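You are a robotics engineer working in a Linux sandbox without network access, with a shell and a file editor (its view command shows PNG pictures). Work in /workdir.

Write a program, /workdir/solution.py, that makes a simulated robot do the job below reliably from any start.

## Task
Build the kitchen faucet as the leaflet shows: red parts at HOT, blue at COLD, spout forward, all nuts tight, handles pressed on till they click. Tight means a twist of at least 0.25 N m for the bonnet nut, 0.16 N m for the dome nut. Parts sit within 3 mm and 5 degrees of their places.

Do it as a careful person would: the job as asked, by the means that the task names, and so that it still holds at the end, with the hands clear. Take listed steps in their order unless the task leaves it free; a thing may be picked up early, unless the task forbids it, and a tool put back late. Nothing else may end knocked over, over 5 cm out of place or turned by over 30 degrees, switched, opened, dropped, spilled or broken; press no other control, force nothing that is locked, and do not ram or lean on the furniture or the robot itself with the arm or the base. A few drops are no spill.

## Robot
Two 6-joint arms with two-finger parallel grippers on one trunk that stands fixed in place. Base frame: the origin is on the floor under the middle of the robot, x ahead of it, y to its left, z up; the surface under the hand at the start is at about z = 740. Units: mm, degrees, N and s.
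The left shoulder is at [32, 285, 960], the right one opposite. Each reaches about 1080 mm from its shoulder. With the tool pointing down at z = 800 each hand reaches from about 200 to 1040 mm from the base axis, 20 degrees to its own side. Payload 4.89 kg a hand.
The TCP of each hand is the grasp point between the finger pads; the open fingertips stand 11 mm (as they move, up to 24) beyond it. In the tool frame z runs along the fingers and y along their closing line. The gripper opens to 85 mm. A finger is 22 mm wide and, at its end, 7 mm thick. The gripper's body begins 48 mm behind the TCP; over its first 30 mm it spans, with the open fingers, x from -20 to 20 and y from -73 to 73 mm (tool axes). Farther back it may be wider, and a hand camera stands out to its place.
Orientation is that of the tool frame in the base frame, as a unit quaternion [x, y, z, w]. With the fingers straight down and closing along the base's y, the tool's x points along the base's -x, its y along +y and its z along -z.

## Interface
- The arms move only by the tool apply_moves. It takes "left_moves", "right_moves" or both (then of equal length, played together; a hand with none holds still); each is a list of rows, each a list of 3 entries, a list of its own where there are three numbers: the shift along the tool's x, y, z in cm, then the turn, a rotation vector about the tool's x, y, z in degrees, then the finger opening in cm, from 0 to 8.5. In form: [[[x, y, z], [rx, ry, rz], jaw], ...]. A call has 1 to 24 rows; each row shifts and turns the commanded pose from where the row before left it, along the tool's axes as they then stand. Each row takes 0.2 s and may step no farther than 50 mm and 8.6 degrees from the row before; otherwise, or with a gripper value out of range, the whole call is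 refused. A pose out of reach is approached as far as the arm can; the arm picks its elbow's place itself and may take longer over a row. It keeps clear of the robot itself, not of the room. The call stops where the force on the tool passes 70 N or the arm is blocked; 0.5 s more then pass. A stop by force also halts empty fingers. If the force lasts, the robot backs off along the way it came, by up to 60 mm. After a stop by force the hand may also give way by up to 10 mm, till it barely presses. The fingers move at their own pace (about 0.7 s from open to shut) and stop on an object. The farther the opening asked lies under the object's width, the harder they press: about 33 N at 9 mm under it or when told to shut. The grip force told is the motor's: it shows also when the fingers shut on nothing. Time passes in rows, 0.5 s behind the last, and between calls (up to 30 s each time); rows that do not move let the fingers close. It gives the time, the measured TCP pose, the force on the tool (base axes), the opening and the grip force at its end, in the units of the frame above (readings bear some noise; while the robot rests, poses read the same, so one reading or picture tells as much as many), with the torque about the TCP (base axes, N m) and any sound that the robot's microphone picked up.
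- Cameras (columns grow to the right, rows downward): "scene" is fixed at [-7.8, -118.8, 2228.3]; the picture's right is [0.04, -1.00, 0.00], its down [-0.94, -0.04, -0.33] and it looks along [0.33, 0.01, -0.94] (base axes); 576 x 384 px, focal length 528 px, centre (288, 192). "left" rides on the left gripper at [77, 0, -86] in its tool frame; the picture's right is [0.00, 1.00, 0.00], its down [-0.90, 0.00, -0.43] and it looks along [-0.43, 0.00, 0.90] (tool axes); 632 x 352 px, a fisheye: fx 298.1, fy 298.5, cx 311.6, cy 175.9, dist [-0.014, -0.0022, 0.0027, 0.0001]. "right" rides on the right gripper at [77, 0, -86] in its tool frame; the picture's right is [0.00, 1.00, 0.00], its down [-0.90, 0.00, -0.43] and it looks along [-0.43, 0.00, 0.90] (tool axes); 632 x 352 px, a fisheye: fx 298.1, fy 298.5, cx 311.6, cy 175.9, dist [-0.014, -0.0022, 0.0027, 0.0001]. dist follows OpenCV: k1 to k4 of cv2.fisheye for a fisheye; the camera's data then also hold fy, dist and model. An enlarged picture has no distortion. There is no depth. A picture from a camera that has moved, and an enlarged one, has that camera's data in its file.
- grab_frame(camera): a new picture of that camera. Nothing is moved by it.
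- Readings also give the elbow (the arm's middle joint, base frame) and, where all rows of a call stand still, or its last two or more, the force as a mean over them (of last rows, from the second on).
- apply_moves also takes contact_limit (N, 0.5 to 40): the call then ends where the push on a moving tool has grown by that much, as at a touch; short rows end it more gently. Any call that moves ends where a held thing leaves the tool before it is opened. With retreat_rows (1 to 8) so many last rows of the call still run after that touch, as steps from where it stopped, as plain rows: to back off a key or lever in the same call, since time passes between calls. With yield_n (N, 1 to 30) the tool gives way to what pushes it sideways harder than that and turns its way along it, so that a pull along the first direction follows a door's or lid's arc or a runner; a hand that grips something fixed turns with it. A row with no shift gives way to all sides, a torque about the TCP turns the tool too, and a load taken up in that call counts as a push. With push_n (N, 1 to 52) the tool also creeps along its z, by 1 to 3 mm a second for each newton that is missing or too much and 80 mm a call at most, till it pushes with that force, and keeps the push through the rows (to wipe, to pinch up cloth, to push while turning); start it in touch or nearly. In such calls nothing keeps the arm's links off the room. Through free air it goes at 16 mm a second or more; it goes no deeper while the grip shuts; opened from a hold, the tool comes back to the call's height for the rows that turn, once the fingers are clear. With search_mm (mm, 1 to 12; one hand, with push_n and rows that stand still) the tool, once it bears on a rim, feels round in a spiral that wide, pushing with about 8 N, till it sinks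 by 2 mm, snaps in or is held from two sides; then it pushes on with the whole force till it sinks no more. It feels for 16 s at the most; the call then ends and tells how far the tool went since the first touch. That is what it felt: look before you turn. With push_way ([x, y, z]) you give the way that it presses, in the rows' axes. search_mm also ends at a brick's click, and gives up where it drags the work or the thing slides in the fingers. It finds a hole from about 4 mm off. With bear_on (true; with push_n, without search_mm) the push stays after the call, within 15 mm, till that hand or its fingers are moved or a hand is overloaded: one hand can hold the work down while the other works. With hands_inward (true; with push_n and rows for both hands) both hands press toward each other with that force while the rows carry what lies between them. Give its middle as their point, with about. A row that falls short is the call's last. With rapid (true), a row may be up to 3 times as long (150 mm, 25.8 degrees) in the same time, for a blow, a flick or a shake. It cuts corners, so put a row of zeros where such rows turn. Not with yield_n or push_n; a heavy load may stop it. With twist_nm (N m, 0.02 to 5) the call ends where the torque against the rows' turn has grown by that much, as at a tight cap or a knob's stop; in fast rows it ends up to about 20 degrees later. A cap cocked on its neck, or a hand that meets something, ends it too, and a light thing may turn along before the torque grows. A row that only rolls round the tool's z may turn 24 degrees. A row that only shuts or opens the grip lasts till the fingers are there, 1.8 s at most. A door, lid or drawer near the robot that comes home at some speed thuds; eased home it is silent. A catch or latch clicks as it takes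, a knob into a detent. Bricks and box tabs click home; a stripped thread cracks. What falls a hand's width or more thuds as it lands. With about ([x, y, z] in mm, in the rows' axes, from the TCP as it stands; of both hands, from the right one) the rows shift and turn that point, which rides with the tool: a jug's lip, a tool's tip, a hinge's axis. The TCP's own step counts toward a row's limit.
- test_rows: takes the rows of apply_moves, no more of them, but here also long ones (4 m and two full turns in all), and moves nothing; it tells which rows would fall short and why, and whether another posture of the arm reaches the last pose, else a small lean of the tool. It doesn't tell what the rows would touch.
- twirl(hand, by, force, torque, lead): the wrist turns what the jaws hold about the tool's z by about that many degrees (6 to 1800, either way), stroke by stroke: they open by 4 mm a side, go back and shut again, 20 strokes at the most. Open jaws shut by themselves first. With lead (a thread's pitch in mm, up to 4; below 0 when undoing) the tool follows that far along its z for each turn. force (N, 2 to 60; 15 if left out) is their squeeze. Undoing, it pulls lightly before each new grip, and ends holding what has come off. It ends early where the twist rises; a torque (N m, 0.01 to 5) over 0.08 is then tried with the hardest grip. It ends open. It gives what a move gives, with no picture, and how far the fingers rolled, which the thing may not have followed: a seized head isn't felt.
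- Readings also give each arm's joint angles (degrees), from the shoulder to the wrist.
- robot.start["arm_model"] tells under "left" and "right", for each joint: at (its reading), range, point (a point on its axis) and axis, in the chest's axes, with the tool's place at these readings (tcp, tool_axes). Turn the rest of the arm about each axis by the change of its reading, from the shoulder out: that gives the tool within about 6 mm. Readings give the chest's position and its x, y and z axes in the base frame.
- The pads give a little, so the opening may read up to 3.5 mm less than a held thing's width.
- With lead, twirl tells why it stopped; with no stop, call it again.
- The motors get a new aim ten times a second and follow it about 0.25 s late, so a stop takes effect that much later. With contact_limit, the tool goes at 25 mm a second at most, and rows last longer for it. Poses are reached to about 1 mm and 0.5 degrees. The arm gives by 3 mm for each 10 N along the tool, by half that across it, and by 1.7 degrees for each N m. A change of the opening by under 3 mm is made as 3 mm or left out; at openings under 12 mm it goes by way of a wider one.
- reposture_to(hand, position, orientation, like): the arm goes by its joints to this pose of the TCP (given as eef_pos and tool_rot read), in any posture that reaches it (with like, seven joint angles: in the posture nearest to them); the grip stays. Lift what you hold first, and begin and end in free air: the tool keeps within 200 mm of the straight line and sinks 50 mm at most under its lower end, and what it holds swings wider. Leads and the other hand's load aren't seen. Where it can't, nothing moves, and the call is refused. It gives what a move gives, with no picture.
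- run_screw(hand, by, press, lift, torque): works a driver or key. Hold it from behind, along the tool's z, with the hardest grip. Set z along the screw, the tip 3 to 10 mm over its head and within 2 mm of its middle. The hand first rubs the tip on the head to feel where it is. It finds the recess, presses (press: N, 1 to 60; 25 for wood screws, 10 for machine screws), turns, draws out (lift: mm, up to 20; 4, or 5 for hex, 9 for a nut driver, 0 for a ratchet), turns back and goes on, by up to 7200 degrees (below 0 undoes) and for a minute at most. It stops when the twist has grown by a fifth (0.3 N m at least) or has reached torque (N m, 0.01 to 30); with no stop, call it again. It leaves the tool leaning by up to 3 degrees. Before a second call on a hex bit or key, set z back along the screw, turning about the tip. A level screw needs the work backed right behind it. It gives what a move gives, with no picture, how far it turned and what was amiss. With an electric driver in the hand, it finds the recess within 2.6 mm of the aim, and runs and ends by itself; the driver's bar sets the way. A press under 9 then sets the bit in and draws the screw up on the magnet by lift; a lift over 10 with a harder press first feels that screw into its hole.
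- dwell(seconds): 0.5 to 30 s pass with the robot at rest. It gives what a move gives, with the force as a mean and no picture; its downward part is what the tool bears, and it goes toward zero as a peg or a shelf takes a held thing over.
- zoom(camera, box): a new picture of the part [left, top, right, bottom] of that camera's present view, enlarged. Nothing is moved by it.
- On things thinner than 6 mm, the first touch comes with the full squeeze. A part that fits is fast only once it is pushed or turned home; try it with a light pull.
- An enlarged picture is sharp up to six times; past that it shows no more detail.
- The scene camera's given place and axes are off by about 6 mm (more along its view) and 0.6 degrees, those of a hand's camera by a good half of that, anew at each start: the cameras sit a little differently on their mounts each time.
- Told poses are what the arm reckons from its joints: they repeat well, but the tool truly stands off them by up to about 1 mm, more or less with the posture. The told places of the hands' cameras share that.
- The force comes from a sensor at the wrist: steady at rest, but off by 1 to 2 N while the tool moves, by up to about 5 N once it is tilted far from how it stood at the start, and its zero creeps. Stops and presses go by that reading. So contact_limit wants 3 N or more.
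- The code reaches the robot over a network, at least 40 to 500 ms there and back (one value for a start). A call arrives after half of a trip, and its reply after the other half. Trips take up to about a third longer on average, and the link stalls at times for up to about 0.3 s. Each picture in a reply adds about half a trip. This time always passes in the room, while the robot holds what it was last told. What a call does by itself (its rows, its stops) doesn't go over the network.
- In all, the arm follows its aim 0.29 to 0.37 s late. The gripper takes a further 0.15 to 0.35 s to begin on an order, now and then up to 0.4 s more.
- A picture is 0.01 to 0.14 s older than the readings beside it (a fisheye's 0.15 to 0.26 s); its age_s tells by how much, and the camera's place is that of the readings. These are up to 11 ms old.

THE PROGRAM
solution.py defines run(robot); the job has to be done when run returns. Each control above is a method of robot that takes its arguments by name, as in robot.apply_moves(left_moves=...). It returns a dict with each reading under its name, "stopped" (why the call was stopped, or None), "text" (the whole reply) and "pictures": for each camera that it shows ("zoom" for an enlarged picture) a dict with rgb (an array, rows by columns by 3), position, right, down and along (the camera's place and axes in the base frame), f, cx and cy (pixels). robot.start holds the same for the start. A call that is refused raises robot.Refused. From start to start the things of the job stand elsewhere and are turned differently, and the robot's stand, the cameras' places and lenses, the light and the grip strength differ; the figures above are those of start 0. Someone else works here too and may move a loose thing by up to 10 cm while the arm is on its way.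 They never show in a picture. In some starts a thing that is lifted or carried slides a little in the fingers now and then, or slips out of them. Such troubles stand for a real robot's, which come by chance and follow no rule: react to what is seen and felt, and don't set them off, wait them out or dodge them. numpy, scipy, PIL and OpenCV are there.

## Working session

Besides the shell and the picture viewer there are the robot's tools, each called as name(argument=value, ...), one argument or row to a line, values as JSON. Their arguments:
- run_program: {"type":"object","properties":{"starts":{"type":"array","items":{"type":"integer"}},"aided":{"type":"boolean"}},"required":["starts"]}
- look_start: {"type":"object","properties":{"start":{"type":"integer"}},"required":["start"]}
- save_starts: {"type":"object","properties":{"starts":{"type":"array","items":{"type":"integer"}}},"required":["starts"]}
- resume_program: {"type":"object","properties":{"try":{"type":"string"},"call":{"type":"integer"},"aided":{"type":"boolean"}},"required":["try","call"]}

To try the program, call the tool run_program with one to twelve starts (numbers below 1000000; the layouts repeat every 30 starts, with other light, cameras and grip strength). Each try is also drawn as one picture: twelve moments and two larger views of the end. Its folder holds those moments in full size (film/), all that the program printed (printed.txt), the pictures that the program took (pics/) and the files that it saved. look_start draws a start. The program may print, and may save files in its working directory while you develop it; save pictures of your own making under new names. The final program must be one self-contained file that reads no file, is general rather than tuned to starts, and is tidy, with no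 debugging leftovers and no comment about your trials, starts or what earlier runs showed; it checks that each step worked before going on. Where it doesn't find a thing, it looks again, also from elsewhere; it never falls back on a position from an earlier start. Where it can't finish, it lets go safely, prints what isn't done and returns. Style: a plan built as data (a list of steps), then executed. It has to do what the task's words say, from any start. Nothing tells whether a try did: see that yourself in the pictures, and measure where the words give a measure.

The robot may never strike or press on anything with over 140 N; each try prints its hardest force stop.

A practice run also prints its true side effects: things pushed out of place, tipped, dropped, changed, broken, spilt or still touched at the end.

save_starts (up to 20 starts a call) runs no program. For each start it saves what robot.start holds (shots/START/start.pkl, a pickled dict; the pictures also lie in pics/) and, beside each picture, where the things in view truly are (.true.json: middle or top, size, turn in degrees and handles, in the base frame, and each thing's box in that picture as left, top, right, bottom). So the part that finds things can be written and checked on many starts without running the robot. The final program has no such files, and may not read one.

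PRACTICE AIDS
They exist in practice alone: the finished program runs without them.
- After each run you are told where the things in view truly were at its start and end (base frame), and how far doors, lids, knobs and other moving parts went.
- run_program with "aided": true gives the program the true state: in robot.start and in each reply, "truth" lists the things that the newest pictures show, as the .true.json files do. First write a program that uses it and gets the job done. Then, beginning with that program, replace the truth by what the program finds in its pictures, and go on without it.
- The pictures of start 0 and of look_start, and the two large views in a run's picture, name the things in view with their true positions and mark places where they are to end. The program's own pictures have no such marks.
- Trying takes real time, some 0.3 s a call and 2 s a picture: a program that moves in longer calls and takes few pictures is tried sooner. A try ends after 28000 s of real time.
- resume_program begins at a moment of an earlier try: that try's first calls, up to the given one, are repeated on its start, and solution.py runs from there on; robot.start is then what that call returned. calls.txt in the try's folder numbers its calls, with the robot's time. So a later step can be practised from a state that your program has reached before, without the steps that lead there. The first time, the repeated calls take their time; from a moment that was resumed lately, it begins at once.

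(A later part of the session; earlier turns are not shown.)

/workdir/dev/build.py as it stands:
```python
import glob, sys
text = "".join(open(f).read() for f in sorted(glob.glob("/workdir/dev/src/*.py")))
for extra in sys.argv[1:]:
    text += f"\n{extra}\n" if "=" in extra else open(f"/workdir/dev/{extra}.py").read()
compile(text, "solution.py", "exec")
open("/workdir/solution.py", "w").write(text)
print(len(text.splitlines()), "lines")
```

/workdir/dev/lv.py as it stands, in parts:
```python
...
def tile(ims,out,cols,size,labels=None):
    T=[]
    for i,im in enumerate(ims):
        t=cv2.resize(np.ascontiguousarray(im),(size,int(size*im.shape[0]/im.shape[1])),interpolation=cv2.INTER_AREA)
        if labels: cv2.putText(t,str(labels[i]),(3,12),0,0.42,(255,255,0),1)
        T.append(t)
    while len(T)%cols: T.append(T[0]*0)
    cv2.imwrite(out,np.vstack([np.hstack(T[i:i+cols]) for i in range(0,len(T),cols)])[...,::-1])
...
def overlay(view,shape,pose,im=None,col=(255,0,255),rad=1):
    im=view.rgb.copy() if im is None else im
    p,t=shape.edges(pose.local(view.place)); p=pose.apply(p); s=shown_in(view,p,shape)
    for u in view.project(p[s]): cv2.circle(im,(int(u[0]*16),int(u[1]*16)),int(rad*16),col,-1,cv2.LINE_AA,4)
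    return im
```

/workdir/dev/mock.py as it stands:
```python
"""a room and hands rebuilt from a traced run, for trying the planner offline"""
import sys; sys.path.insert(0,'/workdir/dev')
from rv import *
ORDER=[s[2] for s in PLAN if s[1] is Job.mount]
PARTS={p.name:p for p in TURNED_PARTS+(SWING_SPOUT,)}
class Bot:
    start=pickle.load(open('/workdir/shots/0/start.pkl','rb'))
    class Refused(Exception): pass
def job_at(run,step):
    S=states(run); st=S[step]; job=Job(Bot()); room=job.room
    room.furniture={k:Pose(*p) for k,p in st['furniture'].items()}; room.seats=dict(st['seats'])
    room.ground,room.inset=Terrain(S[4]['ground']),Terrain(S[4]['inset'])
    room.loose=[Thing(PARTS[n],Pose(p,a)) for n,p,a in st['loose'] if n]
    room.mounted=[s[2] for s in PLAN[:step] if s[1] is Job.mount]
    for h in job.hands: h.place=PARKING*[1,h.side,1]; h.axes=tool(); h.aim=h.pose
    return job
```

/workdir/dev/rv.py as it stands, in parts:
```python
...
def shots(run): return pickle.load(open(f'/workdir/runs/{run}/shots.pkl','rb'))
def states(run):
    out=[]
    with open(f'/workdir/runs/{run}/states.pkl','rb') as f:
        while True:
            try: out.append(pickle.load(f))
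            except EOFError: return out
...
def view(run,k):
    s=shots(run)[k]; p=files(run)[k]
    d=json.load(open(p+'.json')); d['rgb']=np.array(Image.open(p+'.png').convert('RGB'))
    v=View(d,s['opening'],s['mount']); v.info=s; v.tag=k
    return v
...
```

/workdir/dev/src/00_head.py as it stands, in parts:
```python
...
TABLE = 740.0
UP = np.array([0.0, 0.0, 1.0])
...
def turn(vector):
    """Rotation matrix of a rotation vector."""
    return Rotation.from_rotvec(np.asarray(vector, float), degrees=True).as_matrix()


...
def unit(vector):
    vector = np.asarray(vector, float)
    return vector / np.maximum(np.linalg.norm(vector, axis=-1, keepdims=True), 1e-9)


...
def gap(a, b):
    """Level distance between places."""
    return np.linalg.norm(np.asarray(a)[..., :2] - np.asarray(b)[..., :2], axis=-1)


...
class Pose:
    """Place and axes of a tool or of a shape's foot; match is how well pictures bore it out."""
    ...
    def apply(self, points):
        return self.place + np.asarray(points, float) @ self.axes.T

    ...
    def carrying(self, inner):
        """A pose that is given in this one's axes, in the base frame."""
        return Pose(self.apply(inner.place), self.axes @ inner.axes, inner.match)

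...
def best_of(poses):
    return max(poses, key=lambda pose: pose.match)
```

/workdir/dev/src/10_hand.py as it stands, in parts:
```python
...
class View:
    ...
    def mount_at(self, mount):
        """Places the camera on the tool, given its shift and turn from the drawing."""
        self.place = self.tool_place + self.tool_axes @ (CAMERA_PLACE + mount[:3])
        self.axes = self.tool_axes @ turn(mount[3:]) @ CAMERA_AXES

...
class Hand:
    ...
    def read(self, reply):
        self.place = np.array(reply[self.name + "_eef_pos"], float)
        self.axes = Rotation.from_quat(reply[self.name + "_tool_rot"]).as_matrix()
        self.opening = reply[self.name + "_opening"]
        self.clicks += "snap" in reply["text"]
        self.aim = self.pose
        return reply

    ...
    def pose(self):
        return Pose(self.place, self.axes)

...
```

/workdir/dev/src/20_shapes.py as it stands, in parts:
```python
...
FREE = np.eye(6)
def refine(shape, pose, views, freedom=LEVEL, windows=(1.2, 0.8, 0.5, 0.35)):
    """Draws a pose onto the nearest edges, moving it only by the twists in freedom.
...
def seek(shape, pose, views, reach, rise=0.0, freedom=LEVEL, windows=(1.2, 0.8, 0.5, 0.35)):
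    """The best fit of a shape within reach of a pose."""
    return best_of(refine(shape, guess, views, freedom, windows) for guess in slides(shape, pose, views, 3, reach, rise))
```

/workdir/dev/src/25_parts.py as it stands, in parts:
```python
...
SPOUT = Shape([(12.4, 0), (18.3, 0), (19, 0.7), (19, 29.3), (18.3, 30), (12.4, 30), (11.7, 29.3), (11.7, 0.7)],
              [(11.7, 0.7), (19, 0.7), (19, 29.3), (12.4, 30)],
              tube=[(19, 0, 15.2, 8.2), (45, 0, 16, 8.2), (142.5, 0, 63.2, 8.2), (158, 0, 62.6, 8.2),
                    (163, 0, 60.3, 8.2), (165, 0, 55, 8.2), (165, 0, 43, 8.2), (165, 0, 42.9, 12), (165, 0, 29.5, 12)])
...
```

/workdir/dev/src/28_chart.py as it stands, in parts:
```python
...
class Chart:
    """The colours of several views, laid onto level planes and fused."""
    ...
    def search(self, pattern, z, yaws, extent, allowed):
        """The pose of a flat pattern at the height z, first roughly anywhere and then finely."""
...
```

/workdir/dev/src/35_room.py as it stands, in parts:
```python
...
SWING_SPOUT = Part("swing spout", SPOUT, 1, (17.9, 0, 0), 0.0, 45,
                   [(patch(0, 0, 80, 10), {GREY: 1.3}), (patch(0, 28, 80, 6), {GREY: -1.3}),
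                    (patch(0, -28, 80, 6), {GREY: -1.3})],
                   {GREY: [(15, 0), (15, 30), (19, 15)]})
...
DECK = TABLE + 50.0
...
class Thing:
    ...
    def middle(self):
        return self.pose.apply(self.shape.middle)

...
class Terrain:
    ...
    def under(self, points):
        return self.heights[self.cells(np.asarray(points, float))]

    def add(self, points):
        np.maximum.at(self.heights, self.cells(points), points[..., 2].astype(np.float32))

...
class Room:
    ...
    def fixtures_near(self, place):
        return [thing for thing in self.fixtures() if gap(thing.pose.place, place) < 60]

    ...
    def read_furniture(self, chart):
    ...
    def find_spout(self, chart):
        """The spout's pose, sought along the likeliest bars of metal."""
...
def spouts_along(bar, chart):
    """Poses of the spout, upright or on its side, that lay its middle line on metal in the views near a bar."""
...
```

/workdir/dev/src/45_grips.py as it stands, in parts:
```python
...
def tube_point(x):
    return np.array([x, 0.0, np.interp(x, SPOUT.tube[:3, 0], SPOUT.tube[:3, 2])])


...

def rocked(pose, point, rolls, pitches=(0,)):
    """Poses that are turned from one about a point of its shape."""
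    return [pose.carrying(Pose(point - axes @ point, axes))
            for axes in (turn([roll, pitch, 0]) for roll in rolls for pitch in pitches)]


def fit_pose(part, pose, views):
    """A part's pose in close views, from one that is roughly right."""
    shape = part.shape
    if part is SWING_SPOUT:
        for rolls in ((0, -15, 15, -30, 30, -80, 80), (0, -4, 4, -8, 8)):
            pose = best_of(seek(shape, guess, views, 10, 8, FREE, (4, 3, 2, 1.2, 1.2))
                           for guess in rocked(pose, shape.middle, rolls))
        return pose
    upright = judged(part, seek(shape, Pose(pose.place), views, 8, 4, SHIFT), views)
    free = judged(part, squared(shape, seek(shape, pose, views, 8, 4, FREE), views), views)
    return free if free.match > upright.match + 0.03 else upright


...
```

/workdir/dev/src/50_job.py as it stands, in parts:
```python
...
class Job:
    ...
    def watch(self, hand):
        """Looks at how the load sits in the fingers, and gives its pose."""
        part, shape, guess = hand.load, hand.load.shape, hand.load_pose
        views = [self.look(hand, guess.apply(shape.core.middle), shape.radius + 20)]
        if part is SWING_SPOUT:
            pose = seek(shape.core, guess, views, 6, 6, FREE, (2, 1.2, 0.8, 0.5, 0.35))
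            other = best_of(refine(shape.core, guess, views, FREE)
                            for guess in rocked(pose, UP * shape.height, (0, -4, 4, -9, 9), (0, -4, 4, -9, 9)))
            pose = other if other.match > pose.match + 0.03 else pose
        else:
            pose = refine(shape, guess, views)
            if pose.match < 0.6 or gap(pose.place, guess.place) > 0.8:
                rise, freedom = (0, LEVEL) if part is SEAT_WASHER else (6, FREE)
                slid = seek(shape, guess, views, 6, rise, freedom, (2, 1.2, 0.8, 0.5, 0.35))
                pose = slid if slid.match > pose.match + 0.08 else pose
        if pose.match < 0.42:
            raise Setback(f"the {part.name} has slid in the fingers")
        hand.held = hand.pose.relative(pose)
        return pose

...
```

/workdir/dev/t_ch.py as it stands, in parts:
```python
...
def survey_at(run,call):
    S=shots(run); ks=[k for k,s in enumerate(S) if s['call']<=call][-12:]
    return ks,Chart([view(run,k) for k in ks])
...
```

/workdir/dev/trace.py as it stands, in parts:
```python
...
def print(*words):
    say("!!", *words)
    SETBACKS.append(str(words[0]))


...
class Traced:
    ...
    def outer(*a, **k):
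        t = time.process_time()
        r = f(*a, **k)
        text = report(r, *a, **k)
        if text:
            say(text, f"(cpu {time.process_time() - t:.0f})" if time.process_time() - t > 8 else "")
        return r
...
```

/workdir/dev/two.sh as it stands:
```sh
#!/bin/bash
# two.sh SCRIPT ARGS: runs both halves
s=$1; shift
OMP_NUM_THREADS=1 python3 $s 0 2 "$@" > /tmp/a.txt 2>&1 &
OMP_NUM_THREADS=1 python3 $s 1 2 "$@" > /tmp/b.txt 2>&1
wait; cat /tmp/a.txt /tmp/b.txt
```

```bash
cd /workdir; grep -n "def find_spout" -A 16 dev/src/35_room.py; diff -rq dev/src /tmp/src_bak7
```

```text
277:    def find_spout(self, chart):
278-        """The spout's pose, sought along the likeliest bars of metal."""
279-        def allowed(points):
280-            fresh = np.all([gap(points, bar.place) > 90 for bar in bars], 0)
281-            return fresh & self.clear_of("body", points, 8) & (self.inset.under(points) > 25)
282-
283-        bars, poses = [], [Pose(np.zeros(3))]
284-        while len(bars) < 3 and best_of(poses).match < 0.62:
285-            bar = chart.search(SWING_SPOUT.pattern, TABLE + 40, (-90, 84), 90, allowed)
286-            poses += [pose for pose in spouts_along(bar, chart) if self.inset.under(middle := pose.apply(SPOUT.middle))
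287-                      and np.linalg.norm(middle - bar.place) < 130]
288-            bars.append(bar)
289-        return best_of(poses)
290-
291-
292-def metal_map(view, classes):
293-    """How far each pixel is grey and streaked, as bright metal is; one half where it is hidden."""
Files dev/src/20_shapes.py and /tmp/src_bak7/20_shapes.py differ
Files dev/src/35_room.py and /tmp/src_bak7/35_room.py differ
Files dev/src/45_grips.py and /tmp/src_bak7/45_grips.py differ
Files dev/src/50_job.py and /tmp/src_bak7/50_job.py differ
Files dev/src/60_plan.py and /tmp/src_bak7/60_plan.py differ
```

```bash
cd /workdir; cp /tmp/src_bak7/20_shapes.py dev/src/20_shapes.py; cat > /tmp/e3.py <<'EOF'
import sys; sys.path.insert(0,'dev'); from edit import sub
sub('35_room.py',
('''        bars, poses = [], [Pose(np.zeros(3))]
        while len(bars) < 3 and best_of(poses).match < 0.62:
            bar = chart.search(SWING_SPOUT.pattern, TABLE + 40, (-90, 84), 90, allowed)
            poses += [pose for pose in spouts_along(bar, chart) if self.inset.under(middle := pose.apply(SPOUT.middle))
                      and np.linalg.norm(middle - bar.place) < 130]
            bars.append(bar)
''','''        def possible(middle):
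            return self.inset.under(middle) > 0 and gap(middle, bars[-1].place) < 130 and TABLE < middle[2] < DECK + 50

        bars, poses = [], [Pose(np.zeros(3))]
        while len(bars) < 3 and best_of(poses).match < 0.59:
            bars.append(chart.search(SWING_SPOUT.pattern, TABLE + 40, (-90, 84), 90, allowed))
            poses += [pose for pose in spouts_along(bars[-1], chart) if possible(pose.apply(SPOUT.middle))]
'''))
EOF
python3 /tmp/e3.py; cat > dev/t_sp.py <<'EOF'
import sys,time; sys.path.insert(0,'/workdir/dev')
from t_ch import *
ims=[]
cases=[('027_start93',790,808),('027_start93',846,852),('027_start93',896,902),('027_start93',969,987),('027_start93',1025,1031),('027_start93',1075,1081),('027_start90',886,904),('027_start90',943,949)]
for run,call,c2 in cases[int(sys.argv[1])::int(sys.argv[2])]:
    ks,C=survey_at(run,call); j=job_at(run,20); j.room.read_furniture(C)
    guess=j.room.find_spout(C)
    k=[i for i,s in enumerate(shots(run)) if s['call']<=c2][-2]
    V=[view(run,k+i) for i in (0,1)]
    for v in V: v.screens=j.room.fixtures_near(v.info['point'])
    t=time.time(); pose=fit_pose(SWING_SPOUT,guess,V)
    print(run[-2:],call,f'{time.time()-t:.0f}s guess',guess.apply(SPOUT.middle),round(guess.tilt),f'-> {pose.match:.2f}',pose.apply(SPOUT.middle),round(pose.tilt))
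    ims+=[overlay(v,SPOUT,pose,rad=1.5) for v in V]
tile(ims,f'/tmp/o{sys.argv[1]}.png',4,370)
EOF
dev/two.sh dev/t_sp.py
```

```text
93 790 4s guess [446.4 -53.  777.6] 102 -> 0.91 [445.  -50.  784.5] 87
93 896 4s guess [447.6 -54.3 777.1] 141 -> 0.51 [453.9 -57.7 768.1] 129
93 1025 4s guess [442.2 -54.6 786.5] 126 -> 0.62 [447.3 -54.3 787.5] 117
90 886 4s guess [477.4  -4.2 803.5] 26 -> 1.10 [475.6   1.6 796.1] 27
93 846 4s guess [445.3 -53.8 782.3] 115 -> 0.72 [446.1 -52.4 786.8] 93
93 969 4s guess [445.8 -51.7 774.3] 115 -> 0.56 [442.  -48.2 787.5] 90
93 1075 4s guess [447.  -53.1 775.7] 91 -> 0.91 [444.9 -50.8 785.1] 92
90 943 4s guess [486.1  -7.2 791.7] 8 -> 0.77 [477.5   0.4 789.7] 16
```

```bash
cd /workdir; cat > /tmp/e3.py <<'EOF'
import sys; sys.path.insert(0,'dev'); from edit import sub
sub('45_grips.py',
('''def rocked(pose, point, rolls, pitches=(0,)):
    """Poses that are turned from one about a point of its shape."""
    return [pose.carrying(Pose(point - axes @ point, axes))
            for axes in (turn([roll, pitch, 0]) for roll in rolls for pitch in pitches)]
''','''def rocked(pose, point, spins):
    """Poses that are turned from one about a point of its shape, by rotation vectors in its axes."""
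    return [pose.carrying(Pose(point - axes @ point, axes)) for axes in turn(list(spins))]
'''),
('''        for rolls in ((0, -15, 15, -30, 30, -80, 80), (0, -4, 4, -8, 8)):
            pose = best_of(seek(shape, guess, views, 10, 8, FREE, (4, 3, 2, 1.2, 1.2))
                           for guess in rocked(pose, shape.middle, rolls))
''','''        length, pipe = [1, 0, 0], unit(tube_point(140) - tube_point(50))
        for axis, rolls in ((length, (15, 30, 50, 80)), (pipe, (12, 25, 45)), (length, (15, 30)), (pipe, (4, 8))):
            pose = best_of(seek(shape, guess, views, 10, 12, FREE, (4, 3, 2, 1.2, 1.2))
                           for guess in rocked(pose, tube_point(90), np.outer([0, *rolls, *np.negative(rolls)], axis)))
'''))
sub('50_job.py',
('''            other = best_of(refine(shape.core, guess, views, FREE)
                            for guess in rocked(pose, UP * shape.height, (0, -4, 4, -9, 9), (0, -4, 4, -9, 9)))
''','''            spins = itertools.product((0, -4, 4, -9, 9), (0, -4, 4, -9, 9), [0])
            other = best_of(refine(shape.core, guess, views, FREE) for guess in rocked(pose, UP * shape.height, spins))
'''))
EOF
python3 /tmp/e3.py; grep -n "rocked" dev/src/* dev/trace.py; dev/two.sh dev/t_sp.py
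```

```text
dev/src/45_grips.py:109:def rocked(pose, point, spins):
dev/src/45_grips.py:121:                           for guess in rocked(pose, tube_point(90), np.outer([0, *rolls, *np.negative(rolls)], axis)))
dev/src/50_job.py:157:            other = best_of(refine(shape.core, guess, views, FREE) for guess in rocked(pose, UP * shape.height, spins))
93 790 7s guess [446.4 -53.  777.6] 102 -> 0.91 [445.  -50.  784.5] 87
93 896 8s guess [447.6 -54.3 777.1] 141 -> 0.94 [445.1 -49.9 784. ] 87
93 1025 8s guess [442.2 -54.6 786.5] 126 -> 0.85 [448.2 -50.1 778.2] 91
90 886 8s guess [477.4  -4.2 803.5] 26 -> 1.11 [476.4   2.  795.3] 28
93 846 7s guess [445.3 -53.8 782.3] 115 -> 0.74 [453.6 -58.3 790.2] 84
93 969 7s guess [445.8 -51.7 774.3] 115 -> 0.55 [460.4 -65.  775.3] 104
93 1075 9s guess [447.  -53.1 775.7] 91 -> 0.93 [443.7 -50.3 786.9] 97
90 943 9s guess [486.1  -7.2 791.7] 8 -> 0.72 [478.2  -4.9 803.4] 11
```

```bash
cd /workdir; cat > dev/t_sp4.py <<'EOF'
"""variants of the spout's close fit"""
import sys,time,re,os; sys.path.insert(0,'/workdir/dev')
from t_ch import *
cases=[('027_start93',790,808),('027_start93',846,852),('027_start93',896,902),('027_start93',969,987),('027_start93',1025,1031),('027_start93',1075,1081),('027_start90',886,904),('027_start90',943,949)]
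X,Y,Z=np.eye(3); P=unit(tube_point(140)-tube_point(50))
def fit(pose,views,stages,rounds):
    for n in range(rounds):
        start=pose.match if n else 0
        for axis,rolls in stages:
            pose=best_of([pose]*(n>0)+[seek(SPOUT,g,views,10,10,FREE,(4,3,2,1.2,1.2)) for g in rocked(pose,tube_point(90),np.outer([0,*rolls,*np.negative(rolls)],axis))])
        if pose.match>0.85 or pose.match<start+0.02: break
    return pose
VAR={'A':([(X,(15,30,50,80)),(Y,(6,12)),(Z,(6,12)),(P,(12,25)),(X,(4,8))],1),
     'B':([(X,(15,30,50,80)),(Y,(6,12)),(Z,(6,12)),(P,(12,25)),(X,(4,8))],3),
     'C':([(P,(15,30,50,80)),(Y,(6,12)),(Z,(6,12)),(P,(6,12))],3)}
for run,call,c2 in cases[int(sys.argv[1])::int(sys.argv[2])]:
    ks,C=survey_at(run,call); j=job_at(run,20); j.room.read_furniture(C)
    guess=j.room.find_spout(C)
    k=[i for i,s in enumerate(shots(run)) if s['call']<=c2][-2]
    V=[view(run,k+i) for i in (0,1)]
    for v in V: v.screens=j.room.fixtures_near(v.info['point'])
    out=[]
    for name,(st,r) in VAR.items():
        t=time.time(); pose=fit(guess,V,st,r)
        out.append(f'{name} {time.time()-t:2.0f}s {pose.match:.2f} {pose.apply(SPOUT.middle).round().astype(int)} {pose.tilt:3.0f}')
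    print(run[-2:],f'{call:4}',*out,sep=' | ',flush=True)
EOF
dev/two.sh dev/t_sp4.py; grep -h -A400 "== mount the swing" runs/02[67]*/log.txt | grep -m300 -E "inspect|== " | awk '/== mount the swing/{f=1;next} /== /{f=0} f' | grep -o "m [01]\.[0-9]*" | sort | tr -d 'm' | tr '\n' ' '
```

```text
93 |  790 | A 10s 0.94 [445 -50 785]  87 | B  9s 0.94 [445 -50 785]  87 | C  8s 0.91 [445 -51 785]  91
93 |  896 | A  9s 0.84 [445 -51 784]  91 | B 19s 0.95 [445 -50 784]  87 | C  8s 0.96 [445 -50 784]  87
93 | 1025 | A  9s 0.86 [444 -51 786]  91 | B  9s 0.86 [444 -51 786]  91 | C  7s 0.96 [444 -51 787]  95
90 |  886 | A  9s 1.10 [476   2 796]  27 | B  9s 1.10 [476   2 796]  27 | C  8s 1.08 [476   2 796]  27
93 |  846 | A 10s 0.94 [445 -50 785]  87 | B 10s 0.94 [445 -50 785]  87 | C  8s 0.94 [445 -50 785]  87
93 |  969 | A  9s 0.89 [444 -50 788]  92 | B 10s 0.89 [444 -50 788]  92 | C  8s 0.97 [445 -50 785]  87
93 | 1075 | A 10s 0.92 [448 -50 777]  92 | B 10s 0.92 [448 -50 777]  92 | C  8s 0.93 [444 -50 787]  96
90 |  943 | A  9s 1.14 [476   2 796]  27 | B 10s 1.14 [476   2 796]  27 | C  8s 1.13 [476   2 796]  27
 0.00  0.00  0.00  0.00  0.05  0.08  0.13  0.15  0.16  0.17  0.18  0.18  0.19  0.19  0.22  0.22  0.24  0.26  0.27  0.27  0.30  0.31  0.32  0.33  0.33  0.34  0.35  0.35  0.37  0.39  0.39  0.43  0.44  0.46  0.58  0.59  0.60  0.70  0.73  0.75  0.75  0.77  0.78  0.79  0.80  0.80  0.83  0.84  0.84  0.85  0.85  0.85  0.86  0.88  0.89  0.90  0.90  0.91  0.99  1.01  1.02  1.03  1.08  1.08  1.09  1.10  1.11  1.14 
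```

```bash
cd /workdir; cat > /tmp/e3.py <<'EOF'
import sys; sys.path.insert(0,'dev'); from edit import sub
sub('45_grips.py',
('''        length, pipe = [1, 0, 0], unit(tube_point(140) - tube_point(50))
        for axis, rolls in ((length, (15, 30, 50, 80)), (pipe, (12, 25, 45)), (length, (15, 30)), (pipe, (4, 8))):
            pose = best_of(seek(shape, guess, views, 10, 12, FREE, (4, 3, 2, 1.2, 1.2))
                           for guess in rocked(pose, tube_point(90), np.outer([0, *rolls, *np.negative(rolls)], axis)))
''','''        pipe = unit(tube_point(140) - tube_point(50))
        for axis, angles in ((pipe, (15, 30, 50, 80)), ([0, 1, 0], (6, 12)), (UP, (6, 12)), (pipe, (4, 8, 14))):
            guesses = rocked(pose, tube_point(90), np.outer([0, *angles, *np.negative(angles)], axis))
            pose = best_of(seek(shape, guess, views, 10, 10, FREE, (4, 3, 2, 1.2, 1.2)) for guess in guesses)
'''))
EOF
python3 /tmp/e3.py; cat > dev/t_sp5.py <<'EOF'
"""t_sp5.py PART PARTS: chart and close fit of the spout against the truth and the logged fit"""
import sys,re,time,os; sys.path.insert(0,'/workdir/dev')
from t_ch import *
cases=[]
for d in sorted(glob.glob('/workdir/runs/02[4-9]_*/pics')):
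    run=d.split('/')[-2]; step=-1; last=None; seen=set()
    for l in open(f'/workdir/runs/{run}/log.txt').read().split('\n'):
        if '] == ' in l: step+=1
        c=re.match(r'\[\d+s c(\d+)',l)
        if '  chart ' in l and 3<=step<=20: last=(int(c[1]),step)
        m=re.search(r'inspect .* tilt ([\d.]+) m ([\d.]+) true \[([^\]]*)\] tilt (\d+)',l)
        if m and step==20 and float(m[2])>0.55 and m[3] not in seen and last:
            seen.add(m[3]); cases.append((run,*last,int(c[1]),np.array(eval(m[3])),int(m[4]),float(m[1]),float(m[2]))); last=None
for run,call,step,c2,true,tilt,t0,m0 in cases[int(sys.argv[1])::int(sys.argv[2])]:
    if step==3:
        views=[view(run,k) for k in range(12)]; m=states(run)[4]['mounts']
        for v in views: v.mount_at(m[v.info['hand']=='right'])
        C=Chart(views)
    else: C=survey_at(run,call)[1]
    R=job_at(run,max(step,4)).room; R.read_furniture(C); g=R.find_spout(C)
    k=[i for i,s in enumerate(shots(run)) if s['call']<=c2][-2]
    V=[view(run,k+i) for i in (0,1)]
    p=fit_pose(SWING_SPOUT,g,V)
    print(run[-3:],f'{c2:4} m{p.match:.2f}/{m0:.2f}',(p.apply(SPOUT.middle)-true).round().astype(int),f'{p.tilt:.0f}/{t0:.0f}/{tilt}',flush=True)
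EOF
dev/two.sh dev/t_sp5.py | paste - - - | expand -t 46
```

```text
t60  584 m0.89/0.78 [ 0 -5 -1] 17/17/17       t62  626 m1.01/0.76 [-4  0  0] 12/12/12       t63  682 m1.06/0.74 [ 1  3 -2] 12/12/12
t66  578 m0.76/0.58 [4 2 1] 84/88/90          t66  747 m0.82/0.57 [ 3 -3 -3] 88/85/90       t67  592 m1.02/0.83 [2 4 0] 4/4/2
t69  635 m0.71/0.56 [-4  2  0] 93/93/96       t69  838 m0.00/0.82 [ 46 -78   3] 72/13/12    t71  668 m1.14/0.93 [-4 -1 -3] 24/24/24
t94  628 m1.02/0.83 [-3  1  1] 6/6/5          t96  659 m0.93/0.75 [ 3  3 -2] 89/89/90       126  586 m1.01/0.84 [ 3  1 -5] 91/91/90
126  709 m0.87/0.73 [ 1 -3 -3] 88/88/90       t74  514 m0.96/0.79 [-3  0 -3] 18/18/17       t75  670 m1.10/0.89 [-3 -1 -2] 12/12/12
t78  559 m1.05/0.85 [ 3  2 -3] 13/13/12       t78  762 m0.91/0.75 [ 4  1 -1] 90/90/90       t99  602 m0.75/0.60 [-5  1  1] 94/94/96
107  902 m0.86/0.86 [-3  0 -4] 90/90/90       108  987 m1.08/1.08 [ 3  2 -3] 13/13/12       129  800 m0.87/0.85 [-3  0 -2] 94/94/96
t90  827 m1.02/1.02 [ 1 -3 -3] 18/18/17       t90 1029 m1.10/1.10 [-1  5 -1] 12/12/12       t61  521 m0.85/0.70 [-2 -2 -3] 17/17/17
t63  512 m0.92/0.72 [-1 -4 -1] 16/13/17       t65  564 m0.86/0.76 [-3 -2  1] 16/17/17       t66  684 m0.97/0.69 [ 4 -3 -4] 89/90/90
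t72  569 m1.08/0.80 [ 4  2 -2] 12/11/12       t68  514 m0.81/0.67 [-4  0  3] 5/5/7          t69  755 m0.88/0.70 [-3  1  0] 88/92/90
t70  586 m0.76/0.60 [-3 -4  2] 10/10/12       t73  527 m0.92/0.75 [ 3  1 -1] 12/12/12       t96  596 m0.93/0.76 [ 4  1 -3] 89/89/90
126  523 m0.93/0.75 [3 2 0] 88/90/90          126  648 m0.76/0.58 [ 2 -3 -6] 88/90/90       126  782 m0.86/0.70 [ 1 -3  1] 89/89/90
t75  594 m1.12/0.91 [-3  0 -2] 12/12/12       t76  632 m1.01/0.84 [ 2 -4 -2] 12/12/12       t78  631 m0.99/0.78 [ 1  3 -3] 103/102/105
t79  515 m0.94/0.77 [ 4 -3 -3] 17/17/17       107  830 m1.08/1.09 [-4  0  0] 12/12/12       107  983 m0.21/1.01 [-112   90   -5] 90/90/90
108 1062 m1.01/0.99 [-3  3 -1] 91/91/90       129  892 m1.14/1.14 [-3  0 -1] 12/12/12       t90  949 m1.14/0.59 [-3  4 -1] 27/30/28
t93  733 m0.87/0.88 [-2 -3  0] 15/16/17                                                     
```

```bash
cd /workdir; python3 dev/build.py trace drop ATTEMPTS=3; python3 -c "import ast;ast.parse(open('solution.py').read())"; df -h /workdir | tail -1; du -sh runs
```

```text
2068 lines
/dev/vda        252G  6.2G   75G   8% /
4.7G	runs
```

run_program(
  starts=[120,121,122,123,124,125,127,128],
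  aided=true,
)

```text
start 120: the program ran to its end; ended at 3475 s after 1653 calls; force stops 0; side effects: none; picture: runs/028_start120/film.png
truly, at the start (base frame, mm): faucet body middle [550.0, -6.0, 789.0], turned -92.0 degrees; seat washer middle [649.0, 276.0, 743.0], turned 86.0 degrees; hot cartridge middle [449.0, -298.0, 763.0], turned 36.0 degrees; valve cover middle [539.0, 250.0, 758.0], turned -104.0 degrees; seat washer middle [422.0, -232.0, 743.0], turned -57.0 degrees; cold cartridge middle [433.0, 389.0, 763.0], turned -40.0 degrees; valve cover middle [737.0, -254.0, 758.0], turned 166.0 degrees; slip ring middle [386.0, 95.0, 757.0], turned -90.0 degrees; swing spout middle [669.0, -508.0, 775.0], turned 0.0 degrees; slip ring middle [386.0, 25.0, 757.0], turned -90.0 degrees; bonnet nut middle [386.0, 233.0, 747.0], turned -74.0 degrees; hot handle middle [368.0, -357.0, 753.0], turned -131.0 degrees; bonnet nut middle [356.0, -142.0, 747.0], turned -54.0 degrees; cold handle middle [444.0, 307.0, 753.0], turned -100.0 degrees; dome nut middle [675.0, 350.0, 751.0], turned -85.0 degrees; spout rest middle [620.0, -428.0, 763.0], turned -105.0 degrees
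truly, at the end (base frame, mm): faucet body middle [550.0, -6.0, 789.0], turned -92.0 degrees; seat washer middle [553.0, 94.0, 797.0], turned 65.0 degrees; hot cartridge middle [553.0, 94.0, 823.0], turned 6.0 degrees; valve cover middle [553.0, 94.0, 808.0], turned 29.0 degrees; seat washer middle [548.0, -106.0, 797.0], turned -39.0 degrees; cold cartridge middle [547.0, -106.0, 823.0], turned -76.0 degrees; valve cover middle [548.0, -106.0, 808.0], turned 31.0 degrees; slip ring middle [549.0, -7.0, 827.0], turned -121.0 degrees; swing spout middle [470.0, -5.0, 830.0], turned -91.0 degrees; slip ring middle [551.0, -6.0, 792.0], turned -104.0 degrees; bonnet nut middle [553.0, 94.0, 812.0], turned -90.0 degrees; hot handle middle [553.0, 94.0, 845.0], turned -76.0 degrees; bonnet nut middle [547.0, -106.0, 812.0], turned -66.0 degrees; cold handle middle [547.0, -106.0, 845.0], turned -103.0 degrees; dome nut middle [550.0, -6.0, 840.0], turned -111.0 degrees; spout rest middle [620.0, -428.0, 763.0], turned -105.0 degrees
9 setbacks; The faucet is built.; real 4212 cpu 525 MB 479

start 121: the program ran to its end; ended at 2063 s after 1109 calls; force stops 0; side effects: none; picture: runs/028_start121/film.png
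truly, at the start (base frame, mm): faucet body middle [515.0, 100.0, 789.0], turned -90.0 degrees; seat washer middle [352.0, 426.0, 743.0], turned 96.0 degrees; hot cartridge middle [630.0, -205.0, 763.0], turned 61.0 degrees; valve cover middle [451.0, 528.0, 758.0], turned 106.0 degrees; seat washer middle [516.0, -146.0, 743.0], turned -146.0 degrees; cold cartridge middle [389.0, 101.0, 763.0], turned 150.0 degrees; valve cover middle [660.0, -66.0, 758.0], turned 164.0 degrees; slip ring middle [305.0, 168.0, 757.0], turned -85.0 degrees; swing spout middle [358.0, -317.0, 775.0], turned -72.0 degrees; slip ring middle [311.0, 98.0, 757.0], turned -85.0 degrees; bonnet nut middle [502.0, 356.0, 747.0], turned -47.0 degrees; hot handle middle [335.0, -184.0, 753.0], turned -61.0 degrees; bonnet nut middle [309.0, -78.0, 747.0], turned -133.0 degrees; cold handle middle [421.0, 414.0, 753.0], turned 17.0 degrees; dome nut middle [522.0, 438.0, 751.0], turned 104.0 degrees; leaflet middle [767.0, 207.0, 873.0], turned -78.0 degrees
truly, at the end (base frame, mm): faucet body middle [515.0, 100.0, 789.0], turned -90.0 degrees; seat washer middle [515.0, 200.0, 797.0], turned 43.0 degrees; hot cartridge middle [516.0, 201.0, 823.0], turned 91.0 degrees; valve cover middle [516.0, 201.0, 808.0], turned 47.0 degrees; seat washer middle [515.0, 1.0, 797.0], turned -86.0 degrees; cold cartridge middle [515.0, 0.0, 823.0], turned 150.0 degrees; valve cover middle [515.0, 0.0, 808.0], turned 178.0 degrees; slip ring middle [516.0, 100.0, 827.0], turned -91.0 degrees; swing spout middle [436.0, 101.0, 830.0], turned -91.0 degrees; slip ring middle [516.0, 100.0, 792.0], turned -65.0 degrees; bonnet nut middle [515.0, 200.0, 812.0], turned -71.0 degrees; hot handle middle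 [516.0, 201.0, 845.0], turned -30.0 degrees; bonnet nut middle [515.0, 0.0, 812.0], turned -153.0 degrees; cold handle middle [515.0, 0.0, 845.0], turned -29.0 degrees; dome nut middle [515.0, 100.0, 840.0], turned 60.0 degrees; spout rest middle [460.0, -305.0, 763.0], turned -66.0 degrees
4 setbacks; The faucet is built.; real 2703 cpu 284 MB 485

start 122: the program ran to its end; ended at 1735 s after 1080 calls; force stops 0; side effects: none; picture: runs/028_start122/film.png
truly, at the start (base frame, mm): faucet body middle [544.0, 71.0, 789.0], turned -90.0 degrees; seat washer middle [451.0, 328.0, 743.0], turned -144.0 degrees; hot cartridge middle [363.0, -111.0, 763.0], turned -33.0 degrees; valve cover middle [578.0, 297.0, 758.0], turned -60.0 degrees; seat washer middle [337.0, 176.0, 743.0], turned 167.0 degrees; cold cartridge middle [323.0, 334.0, 763.0], turned -50.0 degrees; valve cover middle [342.0, -179.0, 758.0], turned -32.0 degrees; slip ring middle [370.0, 99.0, 757.0], turned -101.0 degrees; swing spout middle [551.0, -338.0, 766.0], turned -113.0 degrees; slip ring middle [357.0, 31.0, 757.0], turned -101.0 degrees; bonnet nut middle [423.0, 240.0, 747.0], turned -98.0 degrees; hot handle middle [343.0, -343.0, 753.0], turned 12.0 degrees; bonnet nut middle [498.0, -156.0, 747.0], turned -80.0 degrees; cold handle middle [322.0, 263.0, 753.0], turned 76.0 degrees; dome nut middle [562.0, 466.0, 751.0], turned 76.0 degrees; leaflet middle [766.0, 183.0, 873.0], turned -81.0 degrees
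truly, at the end (base frame, mm): faucet body middle [544.0, 71.0, 789.0], turned -90.0 degrees; seat washer middle [543.0, -29.0, 797.0], turned 177.0 degrees; hot cartridge middle [544.0, 171.0, 823.0], turned 14.0 degrees; valve cover middle [544.0, 171.0, 808.0], turned 150.0 degrees; seat washer middle [543.0, 171.0, 797.0], turned 176.0 degrees; cold cartridge middle [544.0, -29.0, 823.0], turned -94.0 degrees; valve cover middle [545.0, -30.0, 808.0], turned -153.0 degrees; slip ring middle [545.0, 71.0, 792.0], turned -119.0 degrees; swing spout middle [464.0, 72.0, 830.0], turned -90.0 degrees; slip ring middle [544.0, 71.0, 827.0], turned -120.0 degrees; bonnet nut middle [544.0, 171.0, 812.0], turned -114.0 degrees; hot handle middle [544.0, 171.0, 845.0], turned 71.0 degrees; bonnet nut middle [544.0, -29.0, 812.0], turned -70.0 degrees; cold handle middle [544.0, -29.0, 845.0], turned 41.0 degrees; dome nut middle [544.0, 71.0, 840.0], turned 35.0 degrees
5 setbacks; The faucet is built.; real 2433 cpu 239 MB 465

start 123: the program ran to its end; ended at 2413 s after 1524 calls; force stops 0; side effects: none; picture: runs/028_start123/film.png
truly, at the start (base frame, mm): faucet body middle [515.0, -50.0, 789.0], turned -90.0 degrees; seat washer middle [388.0, 10.0, 749.0], turned -7.0 degrees; hot cartridge middle [342.0, -334.0, 763.0], turned 176.0 degrees; valve cover middle [680.0, 234.0, 758.0], turned 40.0 degrees; seat washer middle [385.0, 154.0, 747.0], turned 53.0 degrees; cold cartridge middle [462.0, 147.0, 763.0], turned -68.0 degrees; valve cover middle [412.0, -268.0, 758.0], turned 81.0 degrees; slip ring middle [354.0, 59.0, 757.0], turned -86.0 degrees; swing spout middle [521.0, -476.0, 775.0], turned -20.0 degrees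; slip ring middle [359.0, -11.0, 757.0], turned -86.0 degrees; bonnet nut middle [485.0, 247.0, 747.0], turned -42.0 degrees; hot handle middle [355.0, -444.0, 753.0], turned 122.0 degrees; bonnet nut middle [348.0, -186.0, 747.0], turned -16.0 degrees; cold handle middle [356.0, 314.0, 753.0], turned -9.0 degrees; dome nut middle [437.0, 359.0, 751.0], turned -91.0 degrees; spout rest middle [595.0, -428.0, 763.0], turned -106.0 degrees
truly, at the end (base frame, mm): faucet body middle [515.0, -50.0, 789.0], turned -90.0 degrees; seat washer middle [514.0, 50.0, 797.0], turned 2.0 degrees; hot cartridge middle [515.0, 50.0, 823.0], turned -179.0 degrees; valve cover middle [514.0, -150.0, 808.0], turned 39.0 degrees; seat washer middle [515.0, -150.0, 797.0], turned -30.0 degrees; cold cartridge middle [515.0, -150.0, 823.0], turned -100.0 degrees; valve cover middle [516.0, 50.0, 808.0], turned 12.0 degrees; slip ring middle [354.0, 59.0, 757.0], turned -86.0 degrees; swing spout middle [362.0, -280.0, 766.0], turned 25.0 degrees; slip ring middle [515.0, -50.0, 792.0], turned -79.0 degrees; bonnet nut middle [515.0, -150.0, 812.0], turned -146.0 degrees; hot handle middle [515.0, 50.0, 845.0], turned -178.0 degrees; bonnet nut middle [515.0, 50.0, 812.0], turned 0.0 degrees; cold handle middle [515.0, -150.0, 845.0], turned -56.0 degrees; dome nut middle [437.0, 359.0, 751.0], turned -91.0 degrees; spout rest middle [595.0, -428.0, 763.0], turned -106.0 degrees
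12 setbacks; Not done: mount the swing spout at POST; mount the slip ring; real 2934 cpu 419 MB 475

start 124: the program ran to its end; ended at 2343 s after 1156 calls; force stops 0; side effects: none; picture: runs/028_start124/film.png
truly, at the start (base frame, mm): faucet body middle [598.0, -31.0, 789.0], turned -88.0 degrees; seat washer middle [575.0, 169.0, 743.0], turned -144.0 degrees; hot cartridge middle [691.0, -252.0, 763.0], turned 101.0 degrees; valve cover middle [653.0, 205.0, 758.0], turned 169.0 degrees; seat washer middle [453.0, -72.0, 743.0], turned -178.0 degrees; cold cartridge middle [381.0, 373.0, 763.0], turned -108.0 degrees; valve cover middle [343.0, -292.0, 758.0], turned -62.0 degrees; slip ring middle [398.0, 74.0, 757.0], turned -86.0 degrees; swing spout middle [606.0, -357.0, 787.0], turned -112.0 degrees; slip ring middle [403.0, 4.0, 757.0], turned -86.0 degrees; bonnet nut middle [580.0, 205.0, 747.0], turned -103.0 degrees; hot handle middle [352.0, -158.0, 753.0], turned 75.0 degrees; bonnet nut middle [437.0, -191.0, 747.0], turned -8.0 degrees; cold handle middle [376.0, 222.0, 753.0], turned 101.0 degrees; dome nut middle [593.0, 419.0, 751.0], turned -21.0 degrees; spout rest middle [622.0, -325.0, 763.0], turned -95.0 degrees
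truly, at the end (base frame, mm): faucet body middle [598.0, -31.0, 789.0], turned -88.0 degrees; seat washer middle [595.0, 69.0, 797.0], turned -168.0 degrees; hot cartridge middle [594.0, 69.0, 823.0], turned 134.0 degrees; valve cover middle [595.0, 69.0, 808.0], turned 156.0 degrees; seat washer middle [602.0, -130.0, 797.0], turned -167.0 degrees; cold cartridge middle [602.0, -130.0, 823.0], turned -166.0 degrees; valve cover middle [602.0, -130.0, 808.0], turned 0.0 degrees; slip ring middle [598.0, -31.0, 827.0], turned -117.0 degrees; swing spout middle [519.0, -34.0, 830.0], turned -88.0 degrees; slip ring middle [599.0, -31.0, 792.0], turned -85.0 degrees; bonnet nut middle [594.0, 69.0, 812.0], turned -123.0 degrees; hot handle middle [594.0, 69.0, 845.0], turned 92.0 degrees; bonnet nut middle [602.0, -131.0, 812.0], turned -16.0 degrees; cold handle middle [602.0, -130.0, 845.0], turned 74.0 degrees; dome nut middle [598.0, -31.0, 840.0], turned -53.0 degrees; spout rest middle [622.0, -325.0, 763.0], turned -95.0 degrees
6 setbacks; The faucet is built.; real 2916 cpu 249 MB 494

start 125: the program ran to its end; ended at 2186 s after 1095 calls; force stops 0; side effects: none; picture: runs/028_start125/film.png
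truly, at the start (base frame, mm): faucet body middle [460.0, -13.0, 789.0], turned -88.0 degrees; seat washer middle [258.0, -52.0, 754.0], turned -7.0 degrees; hot cartridge middle [516.0, -212.0, 763.0], turned 180.0 degrees; valve cover middle [543.0, 302.0, 758.0], turned -104.0 degrees; seat washer middle [292.0, -395.0, 743.0], turned 177.0 degrees; cold cartridge middle [332.0, 83.0, 763.0], turned 0.0 degrees; valve cover middle [505.0, -289.0, 758.0], turned 88.0 degrees; slip ring middle [239.0, -22.0, 757.0], turned -85.0 degrees; swing spout middle [513.0, -515.0, 774.0], turned -22.0 degrees; slip ring middle [244.0, -92.0, 757.0], turned -85.0 degrees; bonnet nut middle [440.0, 231.0, 747.0], turned 29.0 degrees; hot handle middle [285.0, -318.0, 753.0], turned 98.0 degrees; bonnet nut middle [391.0, -278.0, 747.0], turned -140.0 degrees; cold handle middle [323.0, 347.0, 753.0], turned -147.0 degrees; dome nut middle [390.0, 348.0, 751.0], turned -99.0 degrees; leaflet middle [724.0, -106.0, 873.0], turned -73.0 degrees
truly, at the end (base frame, mm): faucet body middle [460.0, -13.0, 789.0], turned -88.0 degrees; seat washer middle [457.0, 87.0, 797.0], turned 66.0 degrees; hot cartridge middle [457.0, 87.0, 823.0], turned -149.0 degrees; valve cover middle [457.0, 87.0, 808.0], turned 48.0 degrees; seat washer middle [464.0, -113.0, 797.0], turned -126.0 degrees; cold cartridge middle [464.0, -113.0, 823.0], turned -28.0 degrees; valve cover middle [464.0, -113.0, 808.0], turned -45.0 degrees; slip ring middle [460.0, -13.0, 792.0], turned -68.0 degrees; swing spout middle [374.0, -9.0, 778.0], turned 46.0 degrees; slip ring middle [244.0, -92.0, 757.0], turned -85.0 degrees; bonnet nut middle [457.0, 87.0, 812.0], turned 1.0 degrees; hot handle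 middle [457.0, 87.0, 845.0], turned 145.0 degrees; bonnet nut middle [464.0, -113.0, 812.0], turned -115.0 degrees; cold handle middle [464.0, -113.0, 845.0], turned -160.0 degrees; dome nut middle [390.0, 348.0, 751.0], turned -99.0 degrees; spout rest middle [552.0, -422.0, 763.0], turned -98.0 degrees
6 setbacks; Not done: mount the swing spout at POST; mount the slip ring; real 2606 cpu 307 MB 471

start 127: the program ran to its end; ended at 649 s after 439 calls; force stops 0; side effects: none; picture: runs/028_start127/film.png
truly, at the start (base frame, mm): faucet body middle [499.0, 100.0, 789.0], turned -88.0 degrees; seat washer middle [299.0, 220.0, 748.0], turned -11.0 degrees; hot cartridge middle [226.0, -80.0, 763.0], turned -169.0 degrees; valve cover middle [639.0, 313.0, 758.0], turned -176.0 degrees; seat washer middle [366.0, 125.0, 747.0], turned 65.0 degrees; cold cartridge middle [314.0, 318.0, 763.0], turned 169.0 degrees; valve cover middle [537.0, -129.0, 758.0], turned 92.0 degrees; slip ring middle [326.0, 123.0, 757.0], turned -89.0 degrees; swing spout middle [527.0, -283.0, 783.0], turned 143.0 degrees; slip ring middle [328.0, 53.0, 757.0], turned -89.0 degrees; bonnet nut middle [402.0, 329.0, 747.0], turned 52.0 degrees; hot handle middle [327.0, -96.0, 753.0], turned -173.0 degrees; bonnet nut middle [400.0, -109.0, 747.0], turned 49.0 degrees; cold handle middle [319.0, 414.0, 753.0], turned 6.0 degrees; dome nut middle [388.0, 526.0, 751.0], turned -58.0 degrees; leaflet middle [739.0, -5.0, 873.0], turned -90.0 degrees
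truly, at the end (base frame, mm): faucet body middle [499.0, 100.0, 789.0], turned -88.0 degrees; seat washer middle [504.0, 0.0, 797.0], turned -55.0 degrees; hot cartridge middle [495.0, 200.0, 823.0], turned 147.0 degrees; valve cover middle [639.0, 313.0, 758.0], turned -176.0 degrees; seat washer middle [495.0, 200.0, 797.0], turned 62.0 degrees; cold cartridge middle [399.0, 168.0, 750.0], turned 84.0 degrees; valve cover middle [537.0, -129.0, 758.0], turned 92.0 degrees; slip ring middle [326.0, 123.0, 757.0], turned -89.0 degrees; swing spout middle [527.0, -283.0, 783.0], turned 143.0 degrees; slip ring middle [360.0, 56.0, 748.0], turned -103.0 degrees; bonnet nut middle [402.0, 329.0, 747.0], turned 52.0 degrees; hot handle middle [327.0, -96.0, 753.0], turned -173.0 degrees; bonnet nut middle [400.0, -109.0, 747.0], turned 49.0 degrees; cold handle middle [319.0, 414.0, 753.0], turned 6.0 degrees; dome nut middle [388.0, 526.0, 751.0], turned -58.0 degrees
4 setbacks; Not done: mount the cold cartridge at COLD; mount the bonnet; real 748 cpu 109 MB 392

start 128: the program ran to its end; ended at 1450 s after 862 calls; force stops 0; side effects: none; picture: runs/028_start128/film.png
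truly, at the start (base frame, mm): faucet body middle [706.0, 15.0, 789.0], turned -86.0 degrees; seat washer middle [543.0, 40.0, 743.0], turned 179.0 degrees; hot cartridge middle [532.0, -413.0, 763.0], turned 48.0 degrees; valve cover middle [776.0, 293.0, 758.0], turned 171.0 degrees; seat washer middle [513.0, -152.0, 749.0], turned -81.0 degrees; cold cartridge middle [611.0, 217.0, 763.0], turned 32.0 degrees; valve cover middle [667.0, -209.0, 758.0], turned -63.0 degrees; slip ring middle [457.0, -20.0, 757.0], turned -81.0 degrees; swing spout middle [774.0, -403.0, 772.0], turned -99.0 degrees; slip ring middle [469.0, -89.0, 757.0], turned -81.0 degrees; bonnet nut middle [572.0, 125.0, 747.0], turned 31.0 degrees; hot handle middle [451.0, -242.0, 753.0], turned -91.0 degrees; bonnet nut middle [548.0, -260.0, 747.0], turned -147.0 degrees; cold handle middle [565.0, 322.0, 753.0], turned 135.0 degrees; dome nut middle [789.0, 404.0, 751.0], turned 5.0 degrees; spout rest middle [719.0, -382.0, 763.0], turned -73.0 degrees
truly, at the end (base frame, mm): faucet body middle [706.0, 15.0, 789.0], turned -86.0 degrees; seat washer middle [698.0, 114.0, 797.0], turned 60.0 degrees; hot cartridge middle [698.0, 114.0, 823.0], turned 103.0 degrees; valve cover middle [596.0, -261.0, 765.0], turned 110.0 degrees; seat washer middle [713.0, -85.0, 797.0], turned -75.0 degrees; cold cartridge middle [714.0, -85.0, 823.0], turned 6.0 degrees; valve cover middle [698.0, 115.0, 808.0], turned 135.0 degrees; slip ring middle [457.0, -19.0, 757.0], turned -81.0 degrees; swing spout middle [774.0, -403.0, 772.0], turned -99.0 degrees; slip ring middle [469.0, -89.0, 757.0], turned -81.0 degrees; bonnet nut middle [698.0, 114.0, 812.0], turned 8.0 degrees; hot handle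 middle [451.0, -242.0, 753.0], turned -91.0 degrees; bonnet nut middle [713.0, -85.0, 812.0], turned -149.0 degrees; cold handle middle [565.0, 322.0, 753.0], turned 135.0 degrees; dome nut middle [789.0, 404.0, 751.0], turned 5.0 degrees
6 setbacks; Not done: mount the valve cover at COLD; mount the hot handl; real 1907 cpu 170 MB 426
```

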